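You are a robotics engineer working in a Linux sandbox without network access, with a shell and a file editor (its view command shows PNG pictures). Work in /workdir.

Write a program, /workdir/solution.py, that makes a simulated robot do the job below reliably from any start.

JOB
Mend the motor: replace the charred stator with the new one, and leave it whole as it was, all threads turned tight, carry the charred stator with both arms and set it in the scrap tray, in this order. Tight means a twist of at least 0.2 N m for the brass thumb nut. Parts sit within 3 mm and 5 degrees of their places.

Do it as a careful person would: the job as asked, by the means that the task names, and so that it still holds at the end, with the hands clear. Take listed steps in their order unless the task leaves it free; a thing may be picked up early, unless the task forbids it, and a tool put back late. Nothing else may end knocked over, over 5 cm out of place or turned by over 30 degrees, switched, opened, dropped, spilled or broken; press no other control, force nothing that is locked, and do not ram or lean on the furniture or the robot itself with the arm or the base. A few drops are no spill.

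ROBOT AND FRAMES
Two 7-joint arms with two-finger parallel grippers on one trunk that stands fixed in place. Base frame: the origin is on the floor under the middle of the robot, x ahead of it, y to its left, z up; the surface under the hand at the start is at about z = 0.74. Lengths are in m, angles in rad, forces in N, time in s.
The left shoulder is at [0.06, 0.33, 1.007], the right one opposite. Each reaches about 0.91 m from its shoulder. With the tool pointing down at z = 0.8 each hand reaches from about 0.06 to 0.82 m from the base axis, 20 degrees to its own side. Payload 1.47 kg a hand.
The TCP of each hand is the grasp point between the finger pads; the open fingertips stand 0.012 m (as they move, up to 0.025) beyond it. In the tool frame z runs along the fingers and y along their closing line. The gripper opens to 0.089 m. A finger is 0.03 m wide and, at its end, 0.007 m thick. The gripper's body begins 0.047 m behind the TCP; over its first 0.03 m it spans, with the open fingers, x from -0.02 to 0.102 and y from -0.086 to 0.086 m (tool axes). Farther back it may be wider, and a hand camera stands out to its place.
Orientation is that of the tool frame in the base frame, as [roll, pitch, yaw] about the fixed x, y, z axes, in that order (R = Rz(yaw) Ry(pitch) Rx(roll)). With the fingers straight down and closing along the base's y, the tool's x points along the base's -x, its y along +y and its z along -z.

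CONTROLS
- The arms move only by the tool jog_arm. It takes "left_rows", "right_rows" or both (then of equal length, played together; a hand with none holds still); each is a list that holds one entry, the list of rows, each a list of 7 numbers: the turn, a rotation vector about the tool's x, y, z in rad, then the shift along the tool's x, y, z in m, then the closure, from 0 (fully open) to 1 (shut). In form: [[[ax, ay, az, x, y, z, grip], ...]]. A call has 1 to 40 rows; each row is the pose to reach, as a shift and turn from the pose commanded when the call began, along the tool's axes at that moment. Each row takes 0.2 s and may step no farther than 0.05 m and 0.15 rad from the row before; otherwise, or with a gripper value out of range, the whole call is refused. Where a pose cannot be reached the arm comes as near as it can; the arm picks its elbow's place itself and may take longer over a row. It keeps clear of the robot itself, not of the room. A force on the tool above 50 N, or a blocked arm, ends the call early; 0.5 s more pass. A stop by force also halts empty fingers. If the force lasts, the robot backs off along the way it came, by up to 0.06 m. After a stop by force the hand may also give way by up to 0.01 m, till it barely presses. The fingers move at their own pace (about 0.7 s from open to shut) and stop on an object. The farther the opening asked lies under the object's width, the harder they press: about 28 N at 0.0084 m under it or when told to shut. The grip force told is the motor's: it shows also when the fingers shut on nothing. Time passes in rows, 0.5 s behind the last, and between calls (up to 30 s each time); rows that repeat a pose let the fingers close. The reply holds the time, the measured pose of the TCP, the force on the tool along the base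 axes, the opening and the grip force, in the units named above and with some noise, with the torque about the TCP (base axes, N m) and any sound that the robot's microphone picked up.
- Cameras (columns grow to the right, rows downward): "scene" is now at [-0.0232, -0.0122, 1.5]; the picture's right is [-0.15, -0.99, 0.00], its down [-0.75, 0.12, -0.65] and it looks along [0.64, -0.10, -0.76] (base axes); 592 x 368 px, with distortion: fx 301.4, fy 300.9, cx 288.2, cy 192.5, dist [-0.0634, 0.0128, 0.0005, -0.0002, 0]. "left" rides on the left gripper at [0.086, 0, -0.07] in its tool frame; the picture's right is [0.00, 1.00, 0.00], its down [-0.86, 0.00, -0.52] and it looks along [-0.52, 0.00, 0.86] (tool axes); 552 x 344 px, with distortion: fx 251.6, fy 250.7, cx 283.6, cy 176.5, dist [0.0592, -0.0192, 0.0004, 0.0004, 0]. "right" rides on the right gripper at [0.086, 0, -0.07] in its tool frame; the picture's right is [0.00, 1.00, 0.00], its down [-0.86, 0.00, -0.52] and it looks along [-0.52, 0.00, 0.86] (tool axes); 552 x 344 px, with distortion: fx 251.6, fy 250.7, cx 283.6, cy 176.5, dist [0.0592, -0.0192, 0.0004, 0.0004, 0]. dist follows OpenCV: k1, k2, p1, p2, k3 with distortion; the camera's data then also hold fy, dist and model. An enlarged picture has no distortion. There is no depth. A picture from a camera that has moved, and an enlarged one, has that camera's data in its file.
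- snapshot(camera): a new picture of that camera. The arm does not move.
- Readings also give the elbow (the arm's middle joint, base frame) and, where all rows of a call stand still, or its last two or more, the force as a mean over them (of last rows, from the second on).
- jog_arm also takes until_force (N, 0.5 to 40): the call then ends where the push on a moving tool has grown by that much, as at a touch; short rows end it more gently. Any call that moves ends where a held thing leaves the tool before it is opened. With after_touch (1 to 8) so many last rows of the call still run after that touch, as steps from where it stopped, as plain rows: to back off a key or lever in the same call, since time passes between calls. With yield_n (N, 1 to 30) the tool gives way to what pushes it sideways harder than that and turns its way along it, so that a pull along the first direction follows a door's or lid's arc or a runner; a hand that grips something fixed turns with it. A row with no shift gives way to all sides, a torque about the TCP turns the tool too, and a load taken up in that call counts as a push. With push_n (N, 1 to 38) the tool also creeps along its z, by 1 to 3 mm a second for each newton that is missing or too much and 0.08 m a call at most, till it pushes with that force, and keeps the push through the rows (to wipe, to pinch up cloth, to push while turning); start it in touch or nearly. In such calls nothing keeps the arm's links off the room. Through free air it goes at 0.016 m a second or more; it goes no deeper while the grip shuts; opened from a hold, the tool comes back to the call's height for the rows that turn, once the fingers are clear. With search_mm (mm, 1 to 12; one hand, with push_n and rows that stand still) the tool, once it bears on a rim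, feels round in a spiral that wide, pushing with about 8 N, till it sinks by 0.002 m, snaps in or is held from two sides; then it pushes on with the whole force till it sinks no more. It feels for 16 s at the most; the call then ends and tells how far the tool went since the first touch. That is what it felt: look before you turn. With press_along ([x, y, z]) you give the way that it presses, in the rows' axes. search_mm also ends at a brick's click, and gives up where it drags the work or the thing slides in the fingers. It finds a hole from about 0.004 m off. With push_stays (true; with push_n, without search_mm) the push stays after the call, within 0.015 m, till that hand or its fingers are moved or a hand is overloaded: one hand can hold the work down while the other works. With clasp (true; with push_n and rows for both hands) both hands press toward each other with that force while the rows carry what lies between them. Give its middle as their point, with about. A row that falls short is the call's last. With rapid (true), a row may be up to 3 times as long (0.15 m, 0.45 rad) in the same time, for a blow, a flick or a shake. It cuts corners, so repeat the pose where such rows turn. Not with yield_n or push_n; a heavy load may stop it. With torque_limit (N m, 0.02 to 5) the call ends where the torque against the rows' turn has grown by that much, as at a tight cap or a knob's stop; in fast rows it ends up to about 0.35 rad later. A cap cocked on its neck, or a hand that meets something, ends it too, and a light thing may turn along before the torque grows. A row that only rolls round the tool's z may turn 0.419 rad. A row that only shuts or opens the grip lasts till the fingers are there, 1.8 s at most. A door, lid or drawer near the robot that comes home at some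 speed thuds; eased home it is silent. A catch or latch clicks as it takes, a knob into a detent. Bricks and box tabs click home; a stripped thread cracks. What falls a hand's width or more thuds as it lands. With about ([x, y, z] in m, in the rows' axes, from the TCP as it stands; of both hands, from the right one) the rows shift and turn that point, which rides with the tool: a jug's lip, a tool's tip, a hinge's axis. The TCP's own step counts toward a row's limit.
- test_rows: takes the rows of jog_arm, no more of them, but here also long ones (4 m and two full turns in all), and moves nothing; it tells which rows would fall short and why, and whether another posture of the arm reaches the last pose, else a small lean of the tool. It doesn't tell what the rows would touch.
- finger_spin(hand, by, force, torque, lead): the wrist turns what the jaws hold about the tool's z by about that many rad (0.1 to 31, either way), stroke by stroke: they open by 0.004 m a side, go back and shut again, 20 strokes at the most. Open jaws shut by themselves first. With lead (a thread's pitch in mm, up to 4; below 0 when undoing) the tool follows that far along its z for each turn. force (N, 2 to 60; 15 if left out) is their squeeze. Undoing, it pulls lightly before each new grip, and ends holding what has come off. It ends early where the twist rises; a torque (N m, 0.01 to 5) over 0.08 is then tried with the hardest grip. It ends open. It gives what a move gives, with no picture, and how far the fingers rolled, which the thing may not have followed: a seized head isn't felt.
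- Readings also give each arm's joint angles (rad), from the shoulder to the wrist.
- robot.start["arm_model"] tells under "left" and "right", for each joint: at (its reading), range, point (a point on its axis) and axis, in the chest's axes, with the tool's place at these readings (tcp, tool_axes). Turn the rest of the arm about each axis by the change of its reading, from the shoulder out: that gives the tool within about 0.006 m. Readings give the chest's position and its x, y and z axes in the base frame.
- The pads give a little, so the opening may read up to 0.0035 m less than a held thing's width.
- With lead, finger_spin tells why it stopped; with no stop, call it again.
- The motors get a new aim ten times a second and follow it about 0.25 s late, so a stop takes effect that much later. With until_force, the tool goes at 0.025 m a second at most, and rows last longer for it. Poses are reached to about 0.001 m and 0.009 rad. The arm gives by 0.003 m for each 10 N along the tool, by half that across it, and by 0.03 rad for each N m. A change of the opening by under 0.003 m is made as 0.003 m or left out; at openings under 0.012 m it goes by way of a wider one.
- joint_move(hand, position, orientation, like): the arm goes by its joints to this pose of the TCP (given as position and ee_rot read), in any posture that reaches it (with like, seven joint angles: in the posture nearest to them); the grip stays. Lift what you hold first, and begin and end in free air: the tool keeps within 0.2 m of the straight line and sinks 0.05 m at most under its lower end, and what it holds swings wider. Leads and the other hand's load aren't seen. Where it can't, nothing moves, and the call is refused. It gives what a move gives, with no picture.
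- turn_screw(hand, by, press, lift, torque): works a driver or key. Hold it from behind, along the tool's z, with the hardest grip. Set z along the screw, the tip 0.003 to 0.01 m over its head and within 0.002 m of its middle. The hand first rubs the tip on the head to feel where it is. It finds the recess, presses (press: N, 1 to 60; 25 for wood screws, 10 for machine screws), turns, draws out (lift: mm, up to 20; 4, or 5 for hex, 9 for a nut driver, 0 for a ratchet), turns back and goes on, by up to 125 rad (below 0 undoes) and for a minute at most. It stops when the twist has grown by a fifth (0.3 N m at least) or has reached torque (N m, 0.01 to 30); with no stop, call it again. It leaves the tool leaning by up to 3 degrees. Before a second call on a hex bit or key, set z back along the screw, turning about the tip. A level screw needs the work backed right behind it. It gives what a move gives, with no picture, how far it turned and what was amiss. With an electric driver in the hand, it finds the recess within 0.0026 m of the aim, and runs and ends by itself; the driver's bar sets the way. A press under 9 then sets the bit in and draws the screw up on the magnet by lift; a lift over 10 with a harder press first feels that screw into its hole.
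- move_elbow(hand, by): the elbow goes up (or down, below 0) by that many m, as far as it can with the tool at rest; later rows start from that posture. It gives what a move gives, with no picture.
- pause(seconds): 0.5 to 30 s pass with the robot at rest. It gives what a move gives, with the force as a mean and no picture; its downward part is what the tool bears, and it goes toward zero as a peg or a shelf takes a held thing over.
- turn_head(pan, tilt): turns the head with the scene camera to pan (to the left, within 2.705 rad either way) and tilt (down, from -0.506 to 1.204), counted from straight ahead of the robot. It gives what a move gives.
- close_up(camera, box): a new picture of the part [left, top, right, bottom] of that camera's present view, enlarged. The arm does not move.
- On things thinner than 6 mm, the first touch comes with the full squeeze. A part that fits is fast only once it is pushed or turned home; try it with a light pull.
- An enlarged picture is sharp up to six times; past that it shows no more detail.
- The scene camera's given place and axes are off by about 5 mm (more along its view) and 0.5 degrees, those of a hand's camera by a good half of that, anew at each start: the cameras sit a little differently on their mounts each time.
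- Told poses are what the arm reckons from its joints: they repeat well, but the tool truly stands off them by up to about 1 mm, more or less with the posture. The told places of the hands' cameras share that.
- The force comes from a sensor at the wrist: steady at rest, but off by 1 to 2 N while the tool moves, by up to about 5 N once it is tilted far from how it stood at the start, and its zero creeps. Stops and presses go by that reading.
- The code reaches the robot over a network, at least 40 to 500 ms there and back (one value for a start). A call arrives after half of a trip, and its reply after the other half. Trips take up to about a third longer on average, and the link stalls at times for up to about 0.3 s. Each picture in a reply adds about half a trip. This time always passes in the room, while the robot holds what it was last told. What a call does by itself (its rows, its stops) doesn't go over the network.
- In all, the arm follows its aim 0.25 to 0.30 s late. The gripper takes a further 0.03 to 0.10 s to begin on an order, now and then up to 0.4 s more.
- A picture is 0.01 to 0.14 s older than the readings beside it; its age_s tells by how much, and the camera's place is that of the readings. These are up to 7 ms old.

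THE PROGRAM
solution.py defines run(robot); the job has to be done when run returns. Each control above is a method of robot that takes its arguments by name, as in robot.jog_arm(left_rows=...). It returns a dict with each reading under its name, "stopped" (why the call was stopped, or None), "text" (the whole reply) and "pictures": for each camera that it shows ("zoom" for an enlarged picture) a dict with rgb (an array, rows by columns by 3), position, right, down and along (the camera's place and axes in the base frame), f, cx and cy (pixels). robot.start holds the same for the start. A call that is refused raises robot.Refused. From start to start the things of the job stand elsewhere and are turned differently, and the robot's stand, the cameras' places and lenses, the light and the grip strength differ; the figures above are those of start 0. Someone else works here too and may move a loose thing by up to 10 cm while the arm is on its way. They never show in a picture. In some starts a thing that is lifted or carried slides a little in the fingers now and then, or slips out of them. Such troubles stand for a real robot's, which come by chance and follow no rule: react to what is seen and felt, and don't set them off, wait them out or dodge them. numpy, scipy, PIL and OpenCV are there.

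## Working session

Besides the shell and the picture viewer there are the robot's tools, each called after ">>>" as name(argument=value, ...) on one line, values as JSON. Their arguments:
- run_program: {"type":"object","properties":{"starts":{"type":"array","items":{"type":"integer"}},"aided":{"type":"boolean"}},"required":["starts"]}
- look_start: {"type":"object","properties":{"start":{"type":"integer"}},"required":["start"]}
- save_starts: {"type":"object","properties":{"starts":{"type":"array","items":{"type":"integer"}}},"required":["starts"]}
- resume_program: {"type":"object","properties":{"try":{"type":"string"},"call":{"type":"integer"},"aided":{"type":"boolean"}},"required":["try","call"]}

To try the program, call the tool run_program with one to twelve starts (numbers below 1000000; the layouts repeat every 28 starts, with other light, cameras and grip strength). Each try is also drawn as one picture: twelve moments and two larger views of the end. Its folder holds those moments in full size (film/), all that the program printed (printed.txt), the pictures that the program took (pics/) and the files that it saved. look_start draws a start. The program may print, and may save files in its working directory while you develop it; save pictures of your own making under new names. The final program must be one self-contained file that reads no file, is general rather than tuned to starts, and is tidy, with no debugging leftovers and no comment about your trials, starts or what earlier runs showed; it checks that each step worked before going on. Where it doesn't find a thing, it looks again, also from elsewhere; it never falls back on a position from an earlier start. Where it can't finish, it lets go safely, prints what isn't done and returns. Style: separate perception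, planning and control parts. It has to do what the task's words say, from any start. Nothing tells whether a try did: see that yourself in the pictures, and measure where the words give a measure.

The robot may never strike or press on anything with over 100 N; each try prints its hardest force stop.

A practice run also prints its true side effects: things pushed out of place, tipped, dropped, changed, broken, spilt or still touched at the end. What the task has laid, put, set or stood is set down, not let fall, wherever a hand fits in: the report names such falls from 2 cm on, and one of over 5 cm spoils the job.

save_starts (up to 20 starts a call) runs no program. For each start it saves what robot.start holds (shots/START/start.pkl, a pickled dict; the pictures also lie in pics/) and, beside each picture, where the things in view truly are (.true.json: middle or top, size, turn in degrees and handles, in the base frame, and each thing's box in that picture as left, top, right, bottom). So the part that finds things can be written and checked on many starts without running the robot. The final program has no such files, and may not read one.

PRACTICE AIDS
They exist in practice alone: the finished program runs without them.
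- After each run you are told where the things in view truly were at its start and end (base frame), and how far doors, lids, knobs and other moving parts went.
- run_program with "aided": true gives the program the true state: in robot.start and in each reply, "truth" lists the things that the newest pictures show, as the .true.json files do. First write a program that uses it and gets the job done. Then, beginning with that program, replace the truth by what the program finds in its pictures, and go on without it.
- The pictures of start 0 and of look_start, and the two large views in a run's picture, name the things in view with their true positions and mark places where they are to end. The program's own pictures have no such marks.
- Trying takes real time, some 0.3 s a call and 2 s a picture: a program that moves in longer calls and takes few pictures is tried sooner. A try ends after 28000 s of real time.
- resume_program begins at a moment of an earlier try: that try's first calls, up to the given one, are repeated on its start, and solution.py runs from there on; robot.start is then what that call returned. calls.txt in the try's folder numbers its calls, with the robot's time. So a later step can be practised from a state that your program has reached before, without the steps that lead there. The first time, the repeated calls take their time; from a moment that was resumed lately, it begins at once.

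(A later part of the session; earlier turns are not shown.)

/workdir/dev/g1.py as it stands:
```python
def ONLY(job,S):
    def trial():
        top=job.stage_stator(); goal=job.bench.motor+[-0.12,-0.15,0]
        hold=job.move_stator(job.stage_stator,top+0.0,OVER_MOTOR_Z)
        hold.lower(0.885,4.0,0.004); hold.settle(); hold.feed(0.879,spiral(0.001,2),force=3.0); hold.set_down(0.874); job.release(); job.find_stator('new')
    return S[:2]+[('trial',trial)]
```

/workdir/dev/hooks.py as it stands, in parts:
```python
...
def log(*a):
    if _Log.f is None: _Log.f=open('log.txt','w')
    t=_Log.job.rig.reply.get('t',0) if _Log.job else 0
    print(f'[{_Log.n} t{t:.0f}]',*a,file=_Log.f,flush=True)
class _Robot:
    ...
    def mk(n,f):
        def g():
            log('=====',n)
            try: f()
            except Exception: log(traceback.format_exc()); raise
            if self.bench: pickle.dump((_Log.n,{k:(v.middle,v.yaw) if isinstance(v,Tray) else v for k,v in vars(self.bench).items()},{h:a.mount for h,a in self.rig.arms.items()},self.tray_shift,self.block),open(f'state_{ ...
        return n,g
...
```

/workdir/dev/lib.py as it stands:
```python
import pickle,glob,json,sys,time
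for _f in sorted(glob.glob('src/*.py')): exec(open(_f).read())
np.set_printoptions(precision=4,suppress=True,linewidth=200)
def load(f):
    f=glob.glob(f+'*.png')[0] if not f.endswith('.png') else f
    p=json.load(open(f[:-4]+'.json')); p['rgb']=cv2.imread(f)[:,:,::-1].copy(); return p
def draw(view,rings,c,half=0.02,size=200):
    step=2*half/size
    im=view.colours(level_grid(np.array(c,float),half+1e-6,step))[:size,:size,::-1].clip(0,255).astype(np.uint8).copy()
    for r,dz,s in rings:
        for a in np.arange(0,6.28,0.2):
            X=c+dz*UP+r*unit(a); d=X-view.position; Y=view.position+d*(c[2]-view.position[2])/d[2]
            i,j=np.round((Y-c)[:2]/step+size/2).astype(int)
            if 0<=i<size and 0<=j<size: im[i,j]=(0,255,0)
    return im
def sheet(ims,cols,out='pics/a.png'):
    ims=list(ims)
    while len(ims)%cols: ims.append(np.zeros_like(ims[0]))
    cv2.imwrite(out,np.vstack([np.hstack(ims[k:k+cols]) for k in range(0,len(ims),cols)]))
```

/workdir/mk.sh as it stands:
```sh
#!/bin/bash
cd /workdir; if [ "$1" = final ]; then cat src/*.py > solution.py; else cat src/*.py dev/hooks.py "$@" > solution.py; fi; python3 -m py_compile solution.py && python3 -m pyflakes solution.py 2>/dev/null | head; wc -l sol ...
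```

```bash
cd /workdir
cut -c1-250 runs/020_start3/log.txt; grep -E "true_cam|lower|weigh|RAISED|STOP|ODD|SOUND" runs/020_start{7,10,0}/log.txt | cut -c10-230
```

```text
[0 t0] ===== find the things
[1 t0] ODD {"left joints allow a turn about the tool's z of": '[2.443, -6.283]', "right joints allow a turn about the tool's z of": '[6.283, -2.443]'}
[3 t5] ODD {'taken': ''}
[4 t5] ODD {"right joints allow a turn about the tool's z of": '[3.84, -2.967]'}
[5 t12] ODD {'taken': ''}
[6 t12] ODD {"right joints allow a turn about the tool's z of": '[3.84, -3.665]'}
[7 t14] ODD {'4.67 times; it has an f, cx and cy of its own': ''}
[8 t14] ODD {"right joints allow a turn about the tool's z of": '[3.665, -3.84]'}
[9 t17] ODD {'4.61 times; it has an f, cx and cy of its own': ''}
[9 t17] stereo r SHAFT_END 704.0 -131.5 867.3 off -0.2 0.4 2.3 ~top ball  d -1.0 -1.5 z0.804 yaw -90.0 tilt 0 | mot0.85 sha0.88 sha0.83
[10 t17] ODD {"right joints allow a turn about the tool's z of": '[3.84, -3.84]'}
[11 t20] ODD {'taken': ''}
[12 t20] ODD {"right joints allow a turn about the tool's z of": '[3.491, -2.967]'}
[13 t23] ODD {'taken': ''}
[14 t23] ODD {"right joints allow a turn about the tool's z of": '[2.094, -4.363]'}
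[15 t27] ODD {'taken': ''}
[16 t27] ODD {"right joints allow a turn about the tool's z of": '[2.793, -3.665]'}
[17 t30] ODD {'taken': ''}
[18 t30] ODD {"right joints allow a turn about the tool's z of": '[4.189, -2.269]'}
[19 t34] ODD {'taken': ''}
[20 t34] ODD {"right joints allow a turn about the tool's z of": '[4.887, -1.571]'}
[21 t37] ODD {'taken': ''}
[21 t37] true_camera right mount -1.9 -1.1 0.7 0.7 -1.4 1.4 motor 705.0 -129.5 865.0 yaw 0.0040 depth 0.196 ~top ball  d -0.0 0.5 z0.804 yaw -90.0 tilt 0 | sha0.97 nut0.95 nut0.90 nut0.96 sha0.98 nut0.94 nut0.88 nut0.95
[22 t37] ODD {"right joints allow a turn about the tool's z of": '[3.84, -2.967]'}
[23 t43] ODD {'taken': ''}
[24 t43] ODD {"right joints allow a turn about the tool's z of": '[3.84, -3.665]'}
[25 t46] ODD {'4.61 times; it has an f, cx and cy of its own': ''}
[26 t46] ODD {"right joints allow a turn about the tool's z of": '[3.665, -3.84]'}
[27 t48] ODD {'4.61 times; it has an f, cx and cy of its own': ''}
[27 t48] stereo r SHAFT_END 718.5 -427.2 875.7 off -0.4 -0.1 1.7 ~new stato d 0.5 0.8 z0.814 yaw -92.0 tilt 0 | sta0.85 sha0.78 sha0.75
[28 t48] ODD {"right joints allow a turn about the tool's z of": '[5.061, -2.793]'}
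[29 t54] ODD {"left joints allow a turn about the tool's z of": '[3.665, -3.491]'}
[30 t59] ODD {'4.61 times; it has an f, cx and cy of its own': ''}
[31 t59] ODD {"left joints allow a turn about the tool's z of": '[3.491, -3.665]'}
[32 t62] ODD {'4.61 times; it has an f, cx and cy of its own': ''}
[32 t62] stereo l SHAFT_END 704.9 -131.7 868.8 off -0.1 -2.2 3.8 ~top ball  d -0.1 -1.7 z0.804 yaw -90.0 tilt 0 | sha0.86 sha0.88
[33 t62] ODD {"left joints allow a turn about the tool's z of": '[3.491, -3.491]'}
[34 t65] ODD {'taken': ''}
[35 t65] ODD {"left joints allow a turn about the tool's z of": '[3.316, -3.316]'}
[36 t67] ODD {'taken': ''}
[37 t67] ODD {"left joints allow a turn about the tool's z of": '[1.92, -4.712]'}
[38 t71] ODD {'taken': ''}
[39 t71] ODD {"left joints allow a turn about the tool's z of": '[2.618, -4.014]'}
[40 t74] ODD {'taken': ''}
[41 t74] ODD {"left joints allow a turn about the tool's z of": '[4.014, -2.618]'}
[42 t78] ODD {'taken': ''}
[43 t78] ODD {"left joints allow a turn about the tool's z of": '[4.712, -1.92]'}
[44 t82] ODD {'taken': ''}
[44 t82] true_camera left mount -0.7 0.5 2.0 -3.2 0.7 3.2 motor 705.1 -130.8 865.0 yaw 0.0019 depth 0.196 ~top ball  d 0.1 -0.8 z0.804 yaw -90.0 tilt 0 | sha0.99 nut0.94 nut0.95 nut0.96 sha0.97 nut0.93 nut0.87 nut0.95
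[45 t82] ODD {"left joints allow a turn about the tool's z of": '[3.665, -3.665]'}
[46 t87] ODD {'taken': ''}
[47 t87] ODD {"left joints allow a turn about the tool's z of": '[3.665, -3.665]'}
[48 t90] ODD {'taken': ''}
[48 t90] find_tray 769.3 153.3 740.0 -15.0 ~scrap d 0.3 -1.7 z0.744 yaw -105.0 tilt None
[48 t90] ===== make room
[49 t90] ODD {"left joints allow a turn about the tool's z of": '[4.887, -1.92]'}
[50 t96] ODD {"left joints allow a turn about the tool's z of": '[5.061, -1.92]'}
[51 t99] ODD {"left joints allow a turn about the tool's z of": '[5.061, -1.92]'}
[52 t101] ODD {"left joints allow a turn about the tool's z of": '[5.061, -1.92]'}
[52 t102] take top 664.5 181.5 775.0 h 1.31 F -0.4 0.1 0.0 l: e -0.2 0.1 0.6 F -0.5 0.2 0.0 w 2.8 g 26 tare -0.1 0.1 -0.0 lean 0.00 J 0.5 0.8 -0.3 1.5 0.3 0.9 1.4
[53 t102] ODD {"left joints allow a turn about the tool's z of": '[5.236, -2.094]'}
[54 t106] ODD {"left joints allow a turn about the tool's z of": '[5.236, -2.094]'}
[55 t108] ODD {"left joints allow a turn about the tool's z of": '[3.665, -3.665]'}
[56 t114] ODD {'taken': ''}
[57 t114] ODD {"left joints allow a turn about the tool's z of": '[3.665, -3.665]'}
[58 t116] ODD {'taken': ''}
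[58 t116] find_tray 722.1 166.0 740.0 -14.9 ~scrap d 0.1 -1.0 z0.744 yaw -105.0 tilt None
[58 t116] ===== trial
[59 t116] ODD {"left joints allow a turn about the tool's z of": '[4.363, -5.236]'}
[60 t121] ODD {"right joints allow a turn about the tool's z of": '[3.142, -3.665]'}
[61 t125] ODD {'4.61 times; it has an f, cx and cy of its own': ''}
[62 t125] ODD {"right joints allow a turn about the tool's z of": '[2.793, -3.84]'}
[63 t128] ODD {'4.61 times; it has an f, cx and cy of its own': ''}
[63 t128] stereo r SHAFT_END 718.7 -426.8 876.3 off 0.2 0.4 0.6 ~new stato d 0.7 1.2 z0.814 yaw -92.0 tilt 0 | sha0.74 sha0.73
[64 t128] ODD {"right joints allow a turn about the tool's z of": '[3.142, -3.665]'}
[65 t131] ODD {'4.61 times; it has an f, cx and cy of its own': ''}
[66 t131] ODD {"right joints allow a turn about the tool's z of": '[2.793, -3.84]'}
[67 t133] ODD {'4.61 times; it has an f, cx and cy of its own': ''}
[67 t133] stereo r SHAFT_END 718.5 -427.0 876.1 off -0.2 -0.2 -0.2 ~new stato d 0.5 1.0 z0.814 yaw -92.0 tilt 0 | sha0.71 sha0.71
[68 t133] ODD {"right joints allow a turn about the tool's z of": '[3.665, -2.618]'}
[69 t138] ODD {"right joints allow a turn about the tool's z of": '[3.665, -2.618]'}
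[70 t139] ODD {"right joints allow a turn about the tool's z of": '[3.665, -2.618]'}
[71 t140] ODD {"right joints allow a turn about the tool's z of": '[3.665, -2.618]'}
[72 t141] ODD {"right joints allow a turn about the tool's z of": '[3.665, -2.618]'}
[73 t145] ODD {"right joints allow a turn about the tool's z of": '[3.665, -2.618]'}
[74 t146] ODD {"right joints allow a turn about the tool's z of": '[3.665, -2.618]'}
[75 t147] ODD {"right joints allow a turn about the tool's z of": '[3.665, -2.618]'}
[76 t148] ODD {"right joints allow a turn about the tool's z of": '[3.665, -2.618]'}
[77 t150] ODD {"right joints allow a turn about the tool's z of": '[3.665, -2.618]'}
[77 t151] take top 718.5 -427.0 876.1 h 0.64 F 0.1 -0.0 0.1 r: e 0.0 -0.2 0.1 F -0.0 0.1 0.0 w 14.7 g 28 tare -0.1 0.1 -0.1 lean 0.00 J 2.5 -1.0 -2.3 1.2 -0.7 1.3 -0.5
[78 t151] ODD {"right joints allow a turn about the tool's z of": '[3.665, -2.618]'}
[79 t153] ODD {"right joints allow a turn about the tool's z of": '[3.491, -3.142]'}
[80 t161] ODD {"right joints allow a turn about the tool's z of": '[3.491, -3.142]'}
[81 t163] ODD {"right joints allow a turn about the tool's z of": '[3.491, -2.967]'}
[82 t166] ODD {"right joints allow a turn about the tool's z of": '[3.142, -3.84]'}
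[83 t169] ODD {'4.61 times; it has an f, cx and cy of its own': ''}
[84 t169] ODD {"right joints allow a turn about the tool's z of": '[2.793, -4.014]'}
[85 t172] ODD {'4.61 times; it has an f, cx and cy of its own': ''}
[85 t172] stereo r SHAFT_END 632.0 -312.7 874.8 off -1.7 -0.9 -1.5 ~new stato d 0.0 0.3 z0.814 yaw -88.0 tilt 0 | sha0.73 sha0.67
[86 t172] ODD {"right joints allow a turn about the tool's z of": '[3.142, -3.84]'}
[87 t175] ODD {'4.61 times; it has an f, cx and cy of its own': ''}
[88 t175] ODD {"right joints allow a turn about the tool's z of": '[2.793, -4.014]'}
[89 t177] ODD {'4.61 times; it has an f, cx and cy of its own': ''}
[89 t177] stereo r SHAFT_END 632.3 -312.4 875.1 off 0.2 0.3 0.4 ~new stato d 0.3 0.6 z0.814 yaw -88.0 tilt 0 | sha0.78 sha0.70
[90 t177] ODD {"right joints allow a turn about the tool's z of": '[2.443, -3.84]'}
[91 t183] ODD {"left joints allow a turn about the tool's z of": '[6.283, -0.873]'}
[92 t190] ODD {"left joints allow a turn about the tool's z of": '[6.283, -0.873]', "right joints allow a turn about the tool's z of": '[2.443, -3.84]'}
[93 t192] ODD {"left joints allow a turn about the tool's z of": '[6.283, -0.873]', "right joints allow a turn about the tool's z of": '[2.443, -3.84]'}
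[94 t193] ODD {"left joints allow a turn about the tool's z of": '[6.283, -0.873]', "right joints allow a turn about the tool's z of": '[2.443, -3.84]'}
[95 t195] ODD {"left joints allow a turn about the tool's z of": '[6.109, -0.698]', "right joints allow a turn about the tool's z of": '[2.443, -3.84]'}
[96 t198] ODD {"left joints allow a turn about the tool's z of": '[6.109, -0.698]', "right joints allow a turn about the tool's z of": '[2.443, -3.84]'}
[97 t199] ODD {"left joints allow a turn about the tool's z of": '[6.109, -0.698]', "right joints allow a turn about the tool's z of": '[2.443, -3.84]'}
[98 t200] ODD {"left joints allow a turn about the tool's z of": '[6.109, -0.698]', "right joints allow a turn about the tool's z of": '[2.443, -3.84]'}
[99 t202] ODD {"left joints allow a turn about the tool's z of": '[6.109, -0.698]', "right joints allow a turn about the tool's z of": '[2.443, -3.84]'}
[100 t203] ODD {"left joints allow a turn about the tool's z of": '[6.109, -0.698]', "right joints allow a turn about the tool's z of": '[2.443, -3.84]'}
[100 t205] take top 632.3 -312.4 875.1 h 2.01 F -1.1 -0.2 0.0 l: e 0.1 0.4 -0.1 F -0.7 0.7 -0.2 w 14.7 g 27 r: e -0.1 0.6 0.4 F -1.7 -0.3 0.2 w 14.7 g 28 tare -1.3 0.5 0.0 lean -0.79 -0.52 J 0.8 1.1 0.1 1.0 0.5 0.4 2.4 / 0.3 0.9 -0.7 1.3 0.9 1.6 0.6
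[101 t205] ODD {"left joints allow a turn about the tool's z of": '[6.109, -0.698]', "right joints allow a turn about the tool's z of": '[2.443, -3.84]'}
[102 t207] ODD {"left joints allow a turn about the tool's z of": '[6.109, -0.698]', "right joints allow a turn about the tool's z of": '[2.443, -3.84]'}
[102 t209] weigh 16.86 top 632.3 -312.4 887.1 h 2.01 F -0.1 -0.1 -16.9 l: e 0.2 0.3 -1.6 F -1.6 0.3 -3.8 w 14.7 g 28 r: e 0.1 0.4 -1.4 F 0.2 0.0 -13.0 w 14.7 g 28
[103 t209] ODD {"left joints allow a turn about the tool's z of": '[6.109, -0.698]', "right joints allow a turn about the tool's z of": '[2.443, -3.84]'}
[103 t212] lift  top 632.3 -312.4 939.0 h 2.01 F -0.0 -0.2 -16.8 l: e 0.5 -0.0 -0.6 F -1.0 0.5 -3.9 w 14.7 g 28 r: e 0.3 0.3 -0.6 F -0.3 -0.2 -12.9 w 14.7 g 28
[104 t212] ODD {"left joints allow a turn about the tool's z of": '[6.109, -0.698]', "right joints allow a turn about the tool's z of": '[2.443, -3.84]'}
[104 t213] carry  top 632.0 -312.7 939.0 h 2.01 F 0.1 0.0 -16.8 l: e 0.7 0.3 -0.5 F -1.0 0.8 -4.0 w 14.7 g 28 r: e 0.6 0.7 -0.6 F -0.2 -0.3 -12.8 w 14.7 g 28
[105 t213] ODD {"left joints allow a turn about the tool's z of": '[6.109, -0.698]', "right joints allow a turn about the tool's z of": '[2.443, -3.84]'}
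[105 t218] lower 885.0 False top 632.0 -312.7 885.0 h 2.01 F -0.1 0.0 -16.6 l: e 0.3 0.3 -0.3 F -1.6 1.0 -3.7 w 14.7 g 28 r: e 0.1 0.7 0.1 F 0.2 -0.5 -12.9 w 14.7 g 28
[106 t218] ODD {"left joints allow a turn about the tool's z of": '[6.109, -0.698]', "right joints allow a turn about the tool's z of": '[2.443, -3.84]'}
[107 t219] ODD {"left joints allow a turn about the tool's z of": '[6.109, -0.698]', "right joints allow a turn about the tool's z of": '[2.443, -3.84]'}
[108 t220] ODD {"left joints allow a turn about the tool's z of": '[6.109, -0.698]', "right joints allow a turn about the tool's z of": '[2.443, -3.84]'}
[108 t222] lower 879.0 False top 632.0 -312.7 879.0 h 2.01 F -0.0 -0.3 -16.7 l: e 0.5 -0.4 0.2 F -0.9 0.2 -5.6 w 14.7 g 28 r: e 0.5 0.3 0.5 F -0.4 0.0 -11.1 w 14.7 g 28
[109 t222] ODD {"left joints allow a turn about the tool's z of": '[6.109, -0.698]', "right joints allow a turn about the tool's z of": '[2.443, -3.84]'}
[109 t223] lower 884.0 False top 632.0 -312.7 884.0 h 2.01 F -0.1 0.0 -17.1 l: e 0.0 -0.3 -0.4 F -0.6 -0.5 -6.0 w 14.7 g 28 r: e 0.3 0.2 -0.2 F -0.8 1.0 -11.1 w 14.7 g 28
[110 t223] ODD {"left joints allow a turn about the tool's z of": '[6.109, -0.698]', "right joints allow a turn about the tool's z of": '[2.443, -3.84]', 'stopped in row 8 (right hand)': "the force on the tool changed by as much as was asked; the com
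[110 t226] lower 864.0 True top 632.0 -312.7 875.5 h 2.01 F 0.2 0.1 -15.7 l: e 0.3 -0.6 0.0 F -1.4 -0.4 -3.8 w 14.7 g 28 r: e 0.4 -0.2 -0.1 F 0.3 1.0 -11.9 w 14.7 g 28
[111 t226] ODD {"left joints allow a turn about the tool's z of": '[6.283, -0.873]', "right joints allow a turn about the tool's z of": '[2.443, -3.84]'}
[112 t229] ODD {"left joints allow a turn about the tool's z of": '[6.283, -2.967]'}
[113 t235] ODD {"right joints allow a turn about the tool's z of": '[3.142, -3.84]'}
[114 t241] ODD {'4.61 times; it has an f, cx and cy of its own': ''}
[115 t241] ODD {"right joints allow a turn about the tool's z of": '[2.793, -4.014]'}
[116 t244] ODD {'4.61 times; it has an f, cx and cy of its own': ''}
[116 t244] stereo r SHAFT_END 632.7 -313.2 875.8 off 0.4 -0.9 0.7 ~new stato d -0.3 0.8 z0.814 yaw -88.0 tilt 0 | sha0.79 sha0.72
[116 t244] END
start7/log.txt:[1 t0] ODD {"left joints allow a turn about the tool's z of": '[2.443, -6.283]', "right joints allow a turn about the tool's z of": '[6.283, -2.443]'}
start7/log.txt:[3 t4] ODD {'taken': ''}
start7/log.txt:[4 t4] ODD {"right joints allow a turn about the tool's z of": '[3.665, -3.665]'}
start7/log.txt:[5 t9] ODD {'taken': ''}
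start7/log.txt:[6 t9] ODD {"right joints allow a turn about the tool's z of": '[3.84, -3.665]'}
start7/log.txt:[7 t12] ODD {'4.61 times; it has an f, cx and cy of its own': ''}
start7/log.txt:[8 t12] ODD {"right joints allow a turn about the tool's z of": '[3.665, -3.84]'}
start7/log.txt:[9 t14] ODD {'4.67 times; it has an f, cx and cy of its own': ''}
start7/log.txt:[10 t14] ODD {"right joints allow a turn about the tool's z of": '[3.84, -3.665]'}
start7/log.txt:[11 t15] ODD {'taken': ''}
start7/log.txt:[12 t15] ODD {"right joints allow a turn about the tool's z of": '[3.491, -2.967]'}
start7/log.txt:[13 t17] ODD {'taken': ''}
start7/log.txt:[14 t17] ODD {"right joints allow a turn about the tool's z of": '[2.094, -4.363]'}
start7/log.txt:[15 t20] ODD {'taken': ''}
start7/log.txt:[16 t20] ODD {"right joints allow a turn about the tool's z of": '[2.793, -3.665]'}
start7/log.txt:[17 t23] ODD {'taken': ''}
start7/log.txt:[18 t23] ODD {"right joints allow a turn about the tool's z of": '[4.189, -2.269]'}
start7/log.txt:[19 t26] ODD {'taken': ''}
start7/log.txt:[20 t26] ODD {"right joints allow a turn about the tool's z of": '[4.887, -1.571]'}
start7/log.txt:[21 t28] ODD {'taken': ''}
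start7/log.txt:[21 t28] true_camera right mount 2.5 -2.7 -2.7 -2.2 2.3 -1.7 motor 705.3 -29.7 865.0 yaw 0.0013 depth 0.190 ~top ball  d 0.3 0.3 z0.804 yaw -90.0 tilt 0 | sha0.98 nut0.93 nut0.86 nut0.91 sha0.95 nut0.92 nut
< truncated lines 163-358 >
...[100 t174] ODD {"left joints allow a turn about the tool's z of": '[6.109, -0.873]', "right joints allow a turn about the tool's z of": '[2.618, -3.84]'}
start10/log.txt:[101 t175] ODD {"left joints allow a turn about the tool's z of": '[6.109, -0.873]', "right joints allow a turn about the tool's z of": '[2.618, -3.84]'}
start10/log.txt:[102 t176] ODD {"left joints allow a turn about the tool's z of": '[6.109, -0.873]', "right joints allow a turn about the tool's z of": '[2.618, -3.84]'}
start10/log.txt:[103 t178] ODD {"left joints allow a turn about the tool's z of": '[6.109, -0.873]', "right joints allow a turn about the tool's z of": '[2.618, -3.84]'}
start10/log.txt:[103 t180] weigh 16.17 top 595.9 -338.6 887.6 h 1.92 F -0.3 -0.3 -16.2 l: e -0.2 -0.2 -1.0 F -1.0 2.5 -3.7 w 14.8 g 26 r: e -0.4 -0.5 -0.6 F 0.8 -1.5 -12.3 w 14.8 g 26
start10/log.txt:[104 t180] ODD {"left joints allow a turn about the tool's z of": '[6.109, -0.698]', "right joints allow a turn about the tool's z of": '[2.443, -3.84]'}
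start10/log.txt:[105 t182] ODD {"left joints allow a turn about the tool's z of": '[6.109, -0.698]', "right joints allow a turn about the tool's z of": '[2.443, -3.84]'}
start10/log.txt:[106 t183] ODD {"left joints allow a turn about the tool's z of": '[6.109, -0.873]', "right joints allow a turn about the tool's z of": '[2.618, -3.84]'}
start10/log.txt:[106 t186] lower 885.0 False top 595.9 -338.5 885.0 h 1.92 F -0.4 -0.0 -16.1 l: e 0.2 -0.3 -1.3 F -1.3 2.3 -2.1 w 14.8 g 26 r: e 0.0 -0.2 -0.9 F 1.0 -1.1 -13.8 w 14.8 g 27
start10/log.txt:[107 t186] ODD {"left joints allow a turn about the tool's z of": '[6.109, -0.873]', "right joints allow a turn about the tool's z of": '[2.618, -3.84]'}
start10/log.txt:[108 t187] ODD {"left joints allow a turn about the tool's z of": '[6.109, -0.873]', "right joints allow a turn about the tool's z of": '[2.618, -3.84]'}
start10/log.txt:[109 t188] ODD {"left joints allow a turn about the tool's z of": '[6.109, -0.873]', "right joints allow a turn about the tool's z of": '[2.618, -3.84]'}
start10/log.txt:[110 t189] ODD {"left joints allow a turn about the tool's z of": '[6.109, -0.873]', "right joints allow a turn about the tool's z of": '[2.618, -3.84]'}
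start10/log.txt:[110 t191] lower 879.0 False top 595.9 -338.5 879.0 h 1.92 F -0.1 -0.0 -16.7 l: e 0.1 -0.2 -0.2 F 0.3 2.3 -4.1 w 14.8 g 26 r: e 0.0 -0.6 0.6 F -0.3 -1.1 -12.4 w 14.8 g 26
start10/log.txt:[111 t191] ODD {"left joints allow a turn about the tool's z of": '[6.109, -0.873]', "right joints allow a turn about the tool's z of": '[2.618, -3.84]'}
start10/log.txt:[111 t192] lower 884.0 False top 595.9 -338.5 884.0 h 1.92 F -0.3 0.1 -16.5 l: e 0.1 -0.2 0.2 F 1.0 2.3 -5.0 w 14.8 g 26 r: e 0.0 -0.4 0.7 F -1.2 -1.0 -11.3 w 14.8 g 26
start10/log.txt:[112 t192] ODD {"left joints allow a turn about the tool's z of": '[6.109, -0.873]', "right joints allow a turn about the tool's z of": '[2.618, -3.84]', 'stopped in row 8 (right hand)': "the force on the 
start10/log.txt:[112 t194] lower 864.0 True top 595.9 -338.5 875.9 h 1.92 F 0.6 0.4 -13.8 l: e 0.2 -0.7 0.0 F 0.5 2.8 -2.7 w 14.8 g 26 r: e 0.2 -1.0 0.1 F 0.2 -1.2 -10.9 w 14.8 g 26
start10/log.txt:[113 t194] ODD {"left joints allow a turn about the tool's z of": '[6.283, -1.047]', "right joints allow a turn about the tool's z of": '[2.618, -3.84]'}
start10/log.txt:[114 t197] ODD {"left joints allow a turn about the tool's z of": '[6.283, -3.142]'}
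start10/log.txt:[115 t203] ODD {"right joints allow a turn about the tool's z of": '[3.316, -3.84]'}
start10/log.txt:[116 t208] ODD {'4.73 times; it has an f, cx and cy of its own': ''}
start10/log.txt:[117 t208] ODD {"right joints allow a turn about the tool's z of": '[2.793, -4.014]'}
start10/log.txt:[118 t210] ODD {'4.80 times; it has an f, cx and cy of its own': ''}
start0/log.txt:[1 t0] ODD {"left joints allow a turn about the tool's z of": '[2.443, -6.283]', "right joints allow a turn about the tool's z of": '[6.283, -2.443]'}
start0/log.txt:[3 t5] ODD {'taken': ''}
start0/log.txt:[4 t5] ODD {"right joints allow a turn about the tool's z of": '[2.967, -2.967]'}
start0/log.txt:[5 t11] ODD {'taken': ''}
start0/log.txt:[6 t11] ODD {"right joints allow a turn about the tool's z of": '[4.014, -2.793]'}
start0/log.txt:[7 t14] ODD {'4.61 times; it has an f, cx and cy of its own': ''}
start0/log.txt:[8 t14] ODD {"right joints allow a turn about the tool's z of": '[3.84, -3.316]'}
start0/log.txt:[9 t16] ODD {'4.61 times; it has an f, cx and cy of its own': ''}
start0/log.txt:[10 t16] ODD {"right joints allow a turn about the tool's z of": '[3.84, -2.967]'}
start0/log.txt:[11 t19] ODD {'taken': ''}
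start0/log.txt:[12 t19] ODD {"right joints allow a turn about the tool's z of": '[3.665, -2.967]'}
start0/log.txt:[13 t22] ODD {'taken': ''}
start0/log.txt:[14 t22] ODD {"right joints allow a turn about the tool's z of": '[2.269, -4.363]'}
start0/log.txt:[15 t26] ODD {'taken': ''}
start0/log.txt:[16 t26] ODD {"right joints allow a turn about the tool's z of": '[2.967, -3.665]'}
start0/log.txt:[17 t29] ODD {'taken': ''}
start0/log.txt:[18 t29] ODD {"right joints allow a turn about the tool's z of": '[4.363, -2.269]'}
start0/log.txt:[19 t33] ODD {'taken': ''}
start0/log.txt:[20 t33] ODD {"right joints allow a turn about the tool's z of": '[5.061, -1.571]'}
start0/log.txt:[21 t36] ODD {'taken': ''}
start0/log.txt:[21 t36] true_camera right mount -1.3 0.5 0.3 -1.7 -0.8 0.8 motor 605.3 -80.6 865.0 yaw -0.0012 depth 0.196 ~top ball  d 0.3 -0.6 z0.804 yaw -90.0 tilt 0 | sha0.97 nut0.94 nut0.83 nut0.95 sha0.98 nut0.94 nu
start0/log.txt:[22 t36] ODD {"right joints allow a turn about the tool's z of": '[3.84, -3.84]'}
start0/log.txt:[23 t42] ODD {'taken': ''}
start0/log.txt:[24 t42] ODD {"right joints allow a turn about the tool's z of": '[3.316, -3.84]'}
start0/log.txt:[25 t44] ODD {'4.65 times; it has an f, cx and cy of its own': ''}
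start0/log.txt:[26 t44] ODD {"right joints allow a turn about the tool's z of": '[3.84, -4.014]'}
start0/log.txt:[27 t47] ODD {'4.61 times; it has an f, cx and cy of its own': ''}
start0/log.txt:[28 t47] ODD {"right joints allow a turn about the tool's z of": '[5.061, -4.712]'}
start0/log.txt:[29 t51] ODD {"left joints allow a turn about the tool's z of": '[3.84, -3.665]'}
start0/log.txt:[30 t56] ODD {'4.61 times; it has an f, cx and cy of its own': ''}
start0/log.txt:[31 t56] ODD {"left joints allow a turn about the tool's z of": '[3.665, -3.84]'}
start0/log.txt:[32 t59] ODD {'4.55 times; it has an f, cx and cy of its own': ''}
start0/log.txt:[33 t59] ODD {"left joints allow a turn about the tool's z of": '[3.665, -3.665]'}
start0/log.txt:[34 t61] ODD {'taken': ''}
start0/log.txt:[35 t61] ODD {"left joints allow a turn about the tool's z of": '[3.491, -3.142]'}
start0/log.txt:[36 t64] ODD {'taken': ''}
start0/log.txt:[37 t64] ODD {"left joints allow a turn about the tool's z of": '[2.094, -4.538]'}
start0/log.txt:[38 t68] ODD {'taken': ''}
start0/log.txt:[39 t68] ODD {"left joints allow a turn about the tool's z of": '[2.793, -3.84]'}
start0/log.txt:[40 t71] ODD {'taken': ''}
start0/log.txt:[41 t71] ODD {"left joints allow a turn about the tool's z of": '[4.189, -2.443]'}
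start0/log.txt:[42 t75] ODD {'taken': ''}
start0/log.txt:[43 t75] ODD {"left joints allow a turn about the tool's z of": '[4.887, -1.745]'}
start0/log.txt:[44 t78] ODD {'taken': ''}
start0/log.txt:[44 t78] true_camera left mount -0.3 2.6 2.0 -6.5 -4.6 -0.0 motor 604.3 -81.0 865.0 yaw -0.0015 depth 0.196 ~top ball  d -0.7 -1.0 z0.804 yaw -90.0 tilt 0 | sha0.98 nut0.71 nut0.97 nut0.96 sha0.96 nut0.92 n
start0/log.txt:[45 t78] ODD {"left joints allow a turn about the tool's z of": '[3.142, -3.142]'}
start0/log.txt:[46 t84] ODD {'taken': ''}
start0/log.txt:[47 t84] ODD {"left joints allow a turn about the tool's z of": '[3.84, -3.84]'}
start0/log.txt:[48 t86] ODD {'taken': ''}
start0/log.txt:[49 t86] ODD {"left joints allow a turn about the tool's z of": '[3.142, -3.665]'}
start0/log.txt:[50 t90] ODD {"left joints allow a turn about the tool's z of": '[3.142, -3.665]'}
start0/log.txt:[51 t91] ODD {"left joints allow a turn about the tool's z of": '[3.142, -3.665]'}
start0/log.txt:[52 t92] ODD {"left joints allow a turn about the tool's z of": '[3.142, -3.665]'}
start0/log.txt:[53 t93] ODD {"left joints allow a turn about the tool's z of": '[3.665, -3.665]'}
start0/log.txt:[54 t96] ODD {"left joints allow a turn about the tool's z of": '[3.665, -3.665]'}
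start0/log.txt:[55 t98] ODD {"left joints allow a turn about the tool's z of": '[3.665, -3.665]'}
start0/log.txt:[56 t99] ODD {"left joints allow a turn about the tool's z of": '[3.665, -3.84]'}
start0/log.txt:[57 t101] ODD {"left joints allow a turn about the tool's z of": '[3.142, -3.84]'}
start0/log.txt:[58 t104] ODD {"left joints allow a turn about the tool's z of": '[3.84, -3.84]'}
start0/log.txt:[59 t107] ODD {'taken': ''}
start0/log.txt:[60 t107] ODD {"left joints allow a turn about the tool's z of": '[4.363, -5.236]'}
start0/log.txt:[61 t111] ODD {"right joints allow a turn about the tool's z of": '[3.316, -3.84]'}
start0/log.txt:[62 t114] ODD {'4.61 times; it has an f, cx and cy of its own': ''}
start0/log.txt:[63 t114] ODD {"right joints allow a turn about the tool's z of": '[3.84, -4.014]'}
start0/log.txt:[64 t117] ODD {'4.61 times; it has an f, cx and cy of its own': ''}
start0/log.txt:[65 t117] ODD {"right joints allow a turn about the tool's z of": '[3.316, -3.84]'}
start0/log.txt:[66 t120] ODD {'4.61 times; it has an f, cx and cy of its own': ''}
start0/log.txt:[67 t120] ODD {"right joints allow a turn about the tool's z of": '[3.84, -4.014]'}
start0/log.txt:[68 t122] ODD {'4.61 times; it has an f, cx and cy of its own': ''}
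start0/log.txt:[69 t122] ODD {"right joints allow a turn about the tool's z of": '[2.618, -3.84]'}
start0/log.txt:[70 t128] ODD {"left joints allow a turn about the tool's z of": '[6.283, -0.873]'}
start0/log.txt:[71 t135] ODD {"left joints allow a turn about the tool's z of": '[6.283, -0.873]', "right joints allow a turn about the tool's z of": '[2.618, -3.84]'}
start0/log.txt:[72 t137] ODD {"left joints allow a turn about the tool's z of": '[6.283, -0.873]', "right joints allow a turn about the tool's z of": '[2.618, -3.84]'}
start0/log.txt:[73 t138] ODD {"left joints allow a turn about the tool's z of": '[6.283, -0.873]', "right joints allow a turn about the tool's z of": '[2.618, -3.84]'}
start0/log.txt:[74 t139] ODD {"left joints allow a turn about the tool's z of": '[6.109, -0.698]', "right joints allow a turn about the tool's z of": '[2.618, -3.84]'}
start0/log.txt:[75 t142] ODD {"left joints allow a turn about the tool's z of": '[6.109, -0.698]', "right joints allow a turn about the tool's z of": '[2.618, -3.84]'}
start0/log.txt:[76 t144] ODD {"left joints allow a turn about the tool's z of": '[6.109, -0.698]', "right joints allow a turn about the tool's z of": '[2.618, -3.84]'}
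start0/log.txt:[77 t145] ODD {"left joints allow a turn about the tool's z of": '[6.109, -0.698]', "right joints allow a turn about the tool's z of": '[2.618, -3.84]'}
start0/log.txt:[78 t146] ODD {"left joints allow a turn about the tool's z of": '[6.109, -0.698]', "right joints allow a turn about the tool's z of": '[2.618, -3.84]'}
start0/log.txt:[79 t147] ODD {"left joints allow a turn about the tool's z of": '[6.109, -0.698]', "right joints allow a turn about the tool's z of": '[2.618, -3.84]'}
start0/log.txt:[80 t149] ODD {"left joints allow a turn about the tool's z of": '[6.109, -0.698]', "right joints allow a turn about the tool's z of": '[2.618, -3.84]'}
start0/log.txt:[81 t151] ODD {"left joints allow a turn about the tool's z of": '[6.109, -0.698]', "right joints allow a turn about the tool's z of": '[2.618, -3.84]'}
start0/log.txt:[81 t153] weigh 16.72 top 577.8 -357.3 887.6 h 1.92 F -0.2 0.5 -16.7 l: e -0.1 -0.3 -1.0 F -0.6 -0.1 -3.0 w 14.8 g 28 r: e 0.1 -0.6 -1.1 F 0.3 0.3 -15.7 w 14.8 g 28
start0/log.txt:[82 t153] ODD {"left joints allow a turn about the tool's z of": '[6.109, -0.698]', "right joints allow a turn about the tool's z of": '[2.443, -3.84]'}
start0/log.txt:[83 t156] ODD {"left joints allow a turn about the tool's z of": '[6.109, -0.698]', "right joints allow a turn about the tool's z of": '[2.443, -3.84]'}
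start0/log.txt:[84 t156] ODD {"left joints allow a turn about the tool's z of": '[6.109, -0.698]', "right joints allow a turn about the tool's z of": '[2.618, -3.84]'}
start0/log.txt:[84 t160] lower 885.0 False top 577.7 -357.0 885.0 h 1.92 F -0.0 -0.1 -16.0 l: e 0.4 -0.5 -0.8 F -0.8 -0.2 -2.9 w 14.8 g 27 r: e 0.4 -0.8 -0.5 F 0.7 -0.2 -15.0 w 14.8 g 28
start0/log.txt:[85 t160] ODD {"left joints allow a turn about the tool's z of": '[6.109, -0.698]', "right joints allow a turn about the tool's z of": '[2.618, -3.84]'}
start0/log.txt:[86 t162] ODD {"left joints allow a turn about the tool's z of": '[6.109, -0.698]', "right joints allow a turn about the tool's z of": '[2.618, -3.84]'}
start0/log.txt:[87 t163] ODD {"left joints allow a turn about the tool's z of": '[6.109, -0.698]', "right joints allow a turn about the tool's z of": '[2.618, -3.84]'}
start0/log.txt:[88 t164] ODD {"left joints allow a turn about the tool's z of": '[6.109, -0.698]', "right joints allow a turn about the tool's z of": '[2.618, -3.84]'}
start0/log.txt:[88 t166] lower 879.0 False top 577.7 -357.0 879.0 h 1.92 F -0.3 0.3 -16.7 l: e 0.3 0.5 0.2 F -1.1 0.9 -5.6 w 14.8 g 28 r: e 0.3 0.3 0.4 F 0.7 -0.9 -13.0 w 14.8 g 28
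start0/log.txt:[89 t166] ODD {"left joints allow a turn about the tool's z of": '[6.109, -0.698]', "right joints allow a turn about the tool's z of": '[2.618, -3.84]'}
start0/log.txt:[89 t168] lower 884.0 False top 577.7 -357.0 884.0 h 1.92 F -0.3 0.1 -17.0 l: e 0.2 0.5 0.0 F -1.1 0.8 -4.7 w 14.8 g 28 r: e 0.3 -0.0 0.1 F 0.7 -1.0 -14.2 w 14.8 g 28
start0/log.txt:[90 t168] ODD {"left joints allow a turn about the tool's z of": '[6.109, -0.698]', "right joints allow a turn about the tool's z of": '[2.618, -3.84]', 'stopped in row 8 (right hand)': "the force on the to
start0/log.txt:[90 t170] lower 864.0 True top 577.7 -357.0 876.1 h 1.92 F -0.4 -0.2 -13.4 l: e 0.3 0.3 0.1 F -0.8 0.6 -3.7 w 14.8 g 28 r: e 0.6 -0.0 0.1 F 0.3 -1.1 -11.6 w 14.8 g 28
start0/log.txt:[91 t170] ODD {"left joints allow a turn about the tool's z of": '[6.283, -0.873]', "right joints allow a turn about the tool's z of": '[2.618, -3.84]'}
start0/log.txt:[92 t174] ODD {"left joints allow a turn about the tool's z of": '[6.283, -3.142]'}
start0/log.txt:[93 t180] ODD {"right joints allow a turn about the tool's z of": '[4.014, -3.84]'}
start0/log.txt:[94 t185] ODD {'4.61 times; it has an f, cx and cy of its own': ''}
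start0/log.txt:[95 t185] ODD {"right joints allow a turn about the tool's z of": '[3.84, -4.014]'}
start0/log.txt:[96 t188] ODD {'4.61 times; it has an f, cx and cy of its own': ''}
```

```bash
cd /workdir && ls && cat mk.sh && cat dev/hooks.py && wc -l src/*
```

```text
__pycache__
dev
mk.sh
mont.py
pics
runs
shots
solution.py
src
start0
summ.py
#!/bin/bash
cd /workdir; if [ "$1" = final ]; then cat src/*.py > solution.py; else cat src/*.py dev/hooks.py "$@" > solution.py; fi; python3 -m py_compile solution.py && python3 -m pyflakes solution.py 2>/dev/null | head; wc -l solution.py

# ---- development hooks (not part of the final program) ----
import time, traceback, sys, pickle
class _Log:
    f=None; n=0; job=None; truth={}
def _v(v,k=1000,d=1): return ' '.join(f'{x*k:.{d}f}' for x in np.ravel(v))
def log(*a):
    if _Log.f is None: _Log.f=open('log.txt','w')
    t=_Log.job.rig.reply.get('t',0) if _Log.job else 0
    print(f'[{_Log.n} t{t:.0f}]',*a,file=_Log.f,flush=True)
class _Robot:
    def __init__(s,r): s._r=r; s.start=r.start; s.Refused=r.Refused
    def __getattr__(s,name):
        fn=getattr(s._r,name)
        def call(**kw):
            out=fn(**kw); _Log.n+=1
            if out.get('truth') and out.get('pictures'): _Log.truth=out['truth']
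            if out.get('sound'): log('SOUND',out['sound'])
            if out.get('stopped') and 'asked' not in out['stopped']: log('STOP',out['stopped'])
            odd=[k for k in out if not k.startswith(('left_','right_','chest','head')) and k not in ('t','stopped','text','pictures','truth','sound')]
            if odd: log('ODD',{k:str(out[k])[:150] for k in odd})
            return out
        return call
def _near(p):
    T=[t for t in _Log.truth if 'centre' in t or 'top' in t]
    if not T or p is None: return ''
    t=min(T,key=lambda t:apart(t.get('centre',t.get('top')),p)); c=t.get('centre',t.get('top'))
    return f"~{t['name'][:9]} d {_v((np.array(p)-c)[:2])} z{c[2]} yaw {t.get('yaw')} tilt {t.get('tilt')}"
def _state(h):
    return f'top {_v(h.top)} h {h.heading:.2f} F {_v(h.force,1)} '+' '.join(f"{a.hand[0]}: e {_v(a.position-a.aim.position)} F {_v(a.force,1)} w {a.read('gripper_width')*1000:.1f} g {a.read('grip_force'):.0f}" for a in h.pinches)
def _wrap(cls,name,after):
    fn=getattr(cls,name)
    def w(self,*a,**k):
        try: out=fn(self,*a,**k)
        except Trouble as e:
            log(name,'RAISED',repr(e),_state(self) if cls is Hold else ''); raise
        msg=after(self,out,*a,**k)
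        if msg: log(name,msg)
        return out
    setattr(cls,name,w)
_KN={v:k for k,v in list(globals().items()) if isinstance(v,tuple) and k in 'SHAFT_END NUT STUD HOLE BEARING COVER HOUSING STATOR MOTOR BLOCK'.split()}
_rs=ring_scores; _SC=[]
def ring_scores(view,rings,grid,step):
    s=_rs(view,rings,grid,step); _SC.append(f'{_KN.get(rings,"?")[:3].lower()}{s.max():.2f}'); return s
def _sc():
    s=' '.join(_SC[-8:]); _SC.clear(); return s
_wrap(Job,'stereo',lambda s,o,arm,rings,guess,span:f"{arm.hand[0]} {_KN.get(rings)} {'None' if o is None else _v(o)+' off '+_v(o-guess)} {_near(o)} | {_sc()}")
_wrap(Job,'find_tray',lambda s,o:f'{_v(o.middle)} {np.degrees(o.yaw):.1f} {_near(o.middle)}')
_wrap(Job,'true_camera',lambda s,o,hand,**k:f'{hand} mount {_v(s.rig.arms[hand].mount)} motor {_v(s.bench.motor)} yaw {s.bench.yaw:.4f} depth {s.bench.depth:.3f} {_near(s.bench.motor)} | {_sc()}')
_wrap(Hold,'take',lambda s,o:_state(s)+' tare '+_v(s.tare,1)+' lean '+_v([p.lean for p in s.pinches.values()],1,2)+' J '+' / '.join(_v(a.read('joint angles'),1,1) for a in s.pinches))
_wrap(Hold,'lower',lambda s,o,z,*a,**k:f'{z*1000:.1f} {o} '+_state(s))
for _n in ('lift','carry','weigh','twist','comes_free'): _wrap(Hold,_n,lambda s,o,*a,**k:f"{'' if o is None else np.round(o,3)} "+_state(s))
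_wrap(Hold,'stroke',lambda s,o,*a,**k:s.shut and _state(s)+' M '+_v(next(iter(s.pinches)).read('moment')[2],1,2))
_ty=triad_yaw
def triad_yaw(centre,guess,points):
    o=_ty(centre,guess,points); log('triad',_v(centre),f'{guess:.4f}',o,[None if p is None else f'{wrap(direction(centre,p)-guess,THIRD):.4f} r{apart(p,centre)*1000:.1f}' for p in points],_sc()); return o
_init=Job.__init__; _steps=Job.steps
def _i(self,robot): _init(self,robot); _Log.job=self
Job.__init__=_i
def _s(self):
    def mk(n,f):
        def g():
            log('=====',n)
            try: f()
            except Exception: log(traceback.format_exc()); raise
            if self.bench: pickle.dump((_Log.n,{k:(v.middle,v.yaw) if isinstance(v,Tray) else v for k,v in vars(self.bench).items()},{h:a.mount for h,a in self.rig.arms.items()},self.tray_shift,self.block),open(f'state_{_Log.n}.pkl','wb'))
        return n,g
    S=_steps(self)
    return [mk(*x) for x in (globals()['ONLY'](self,S) if 'ONLY' in globals() else S)]
Job.steps=_s
_run=run
def run(robot): _run(_Robot(robot)); log('END')
   81 src/00_head.py
  313 src/10_see.py
  291 src/20_plan.py
  315 src/30_control.py
  441 src/40_job.py
 1441 total
```

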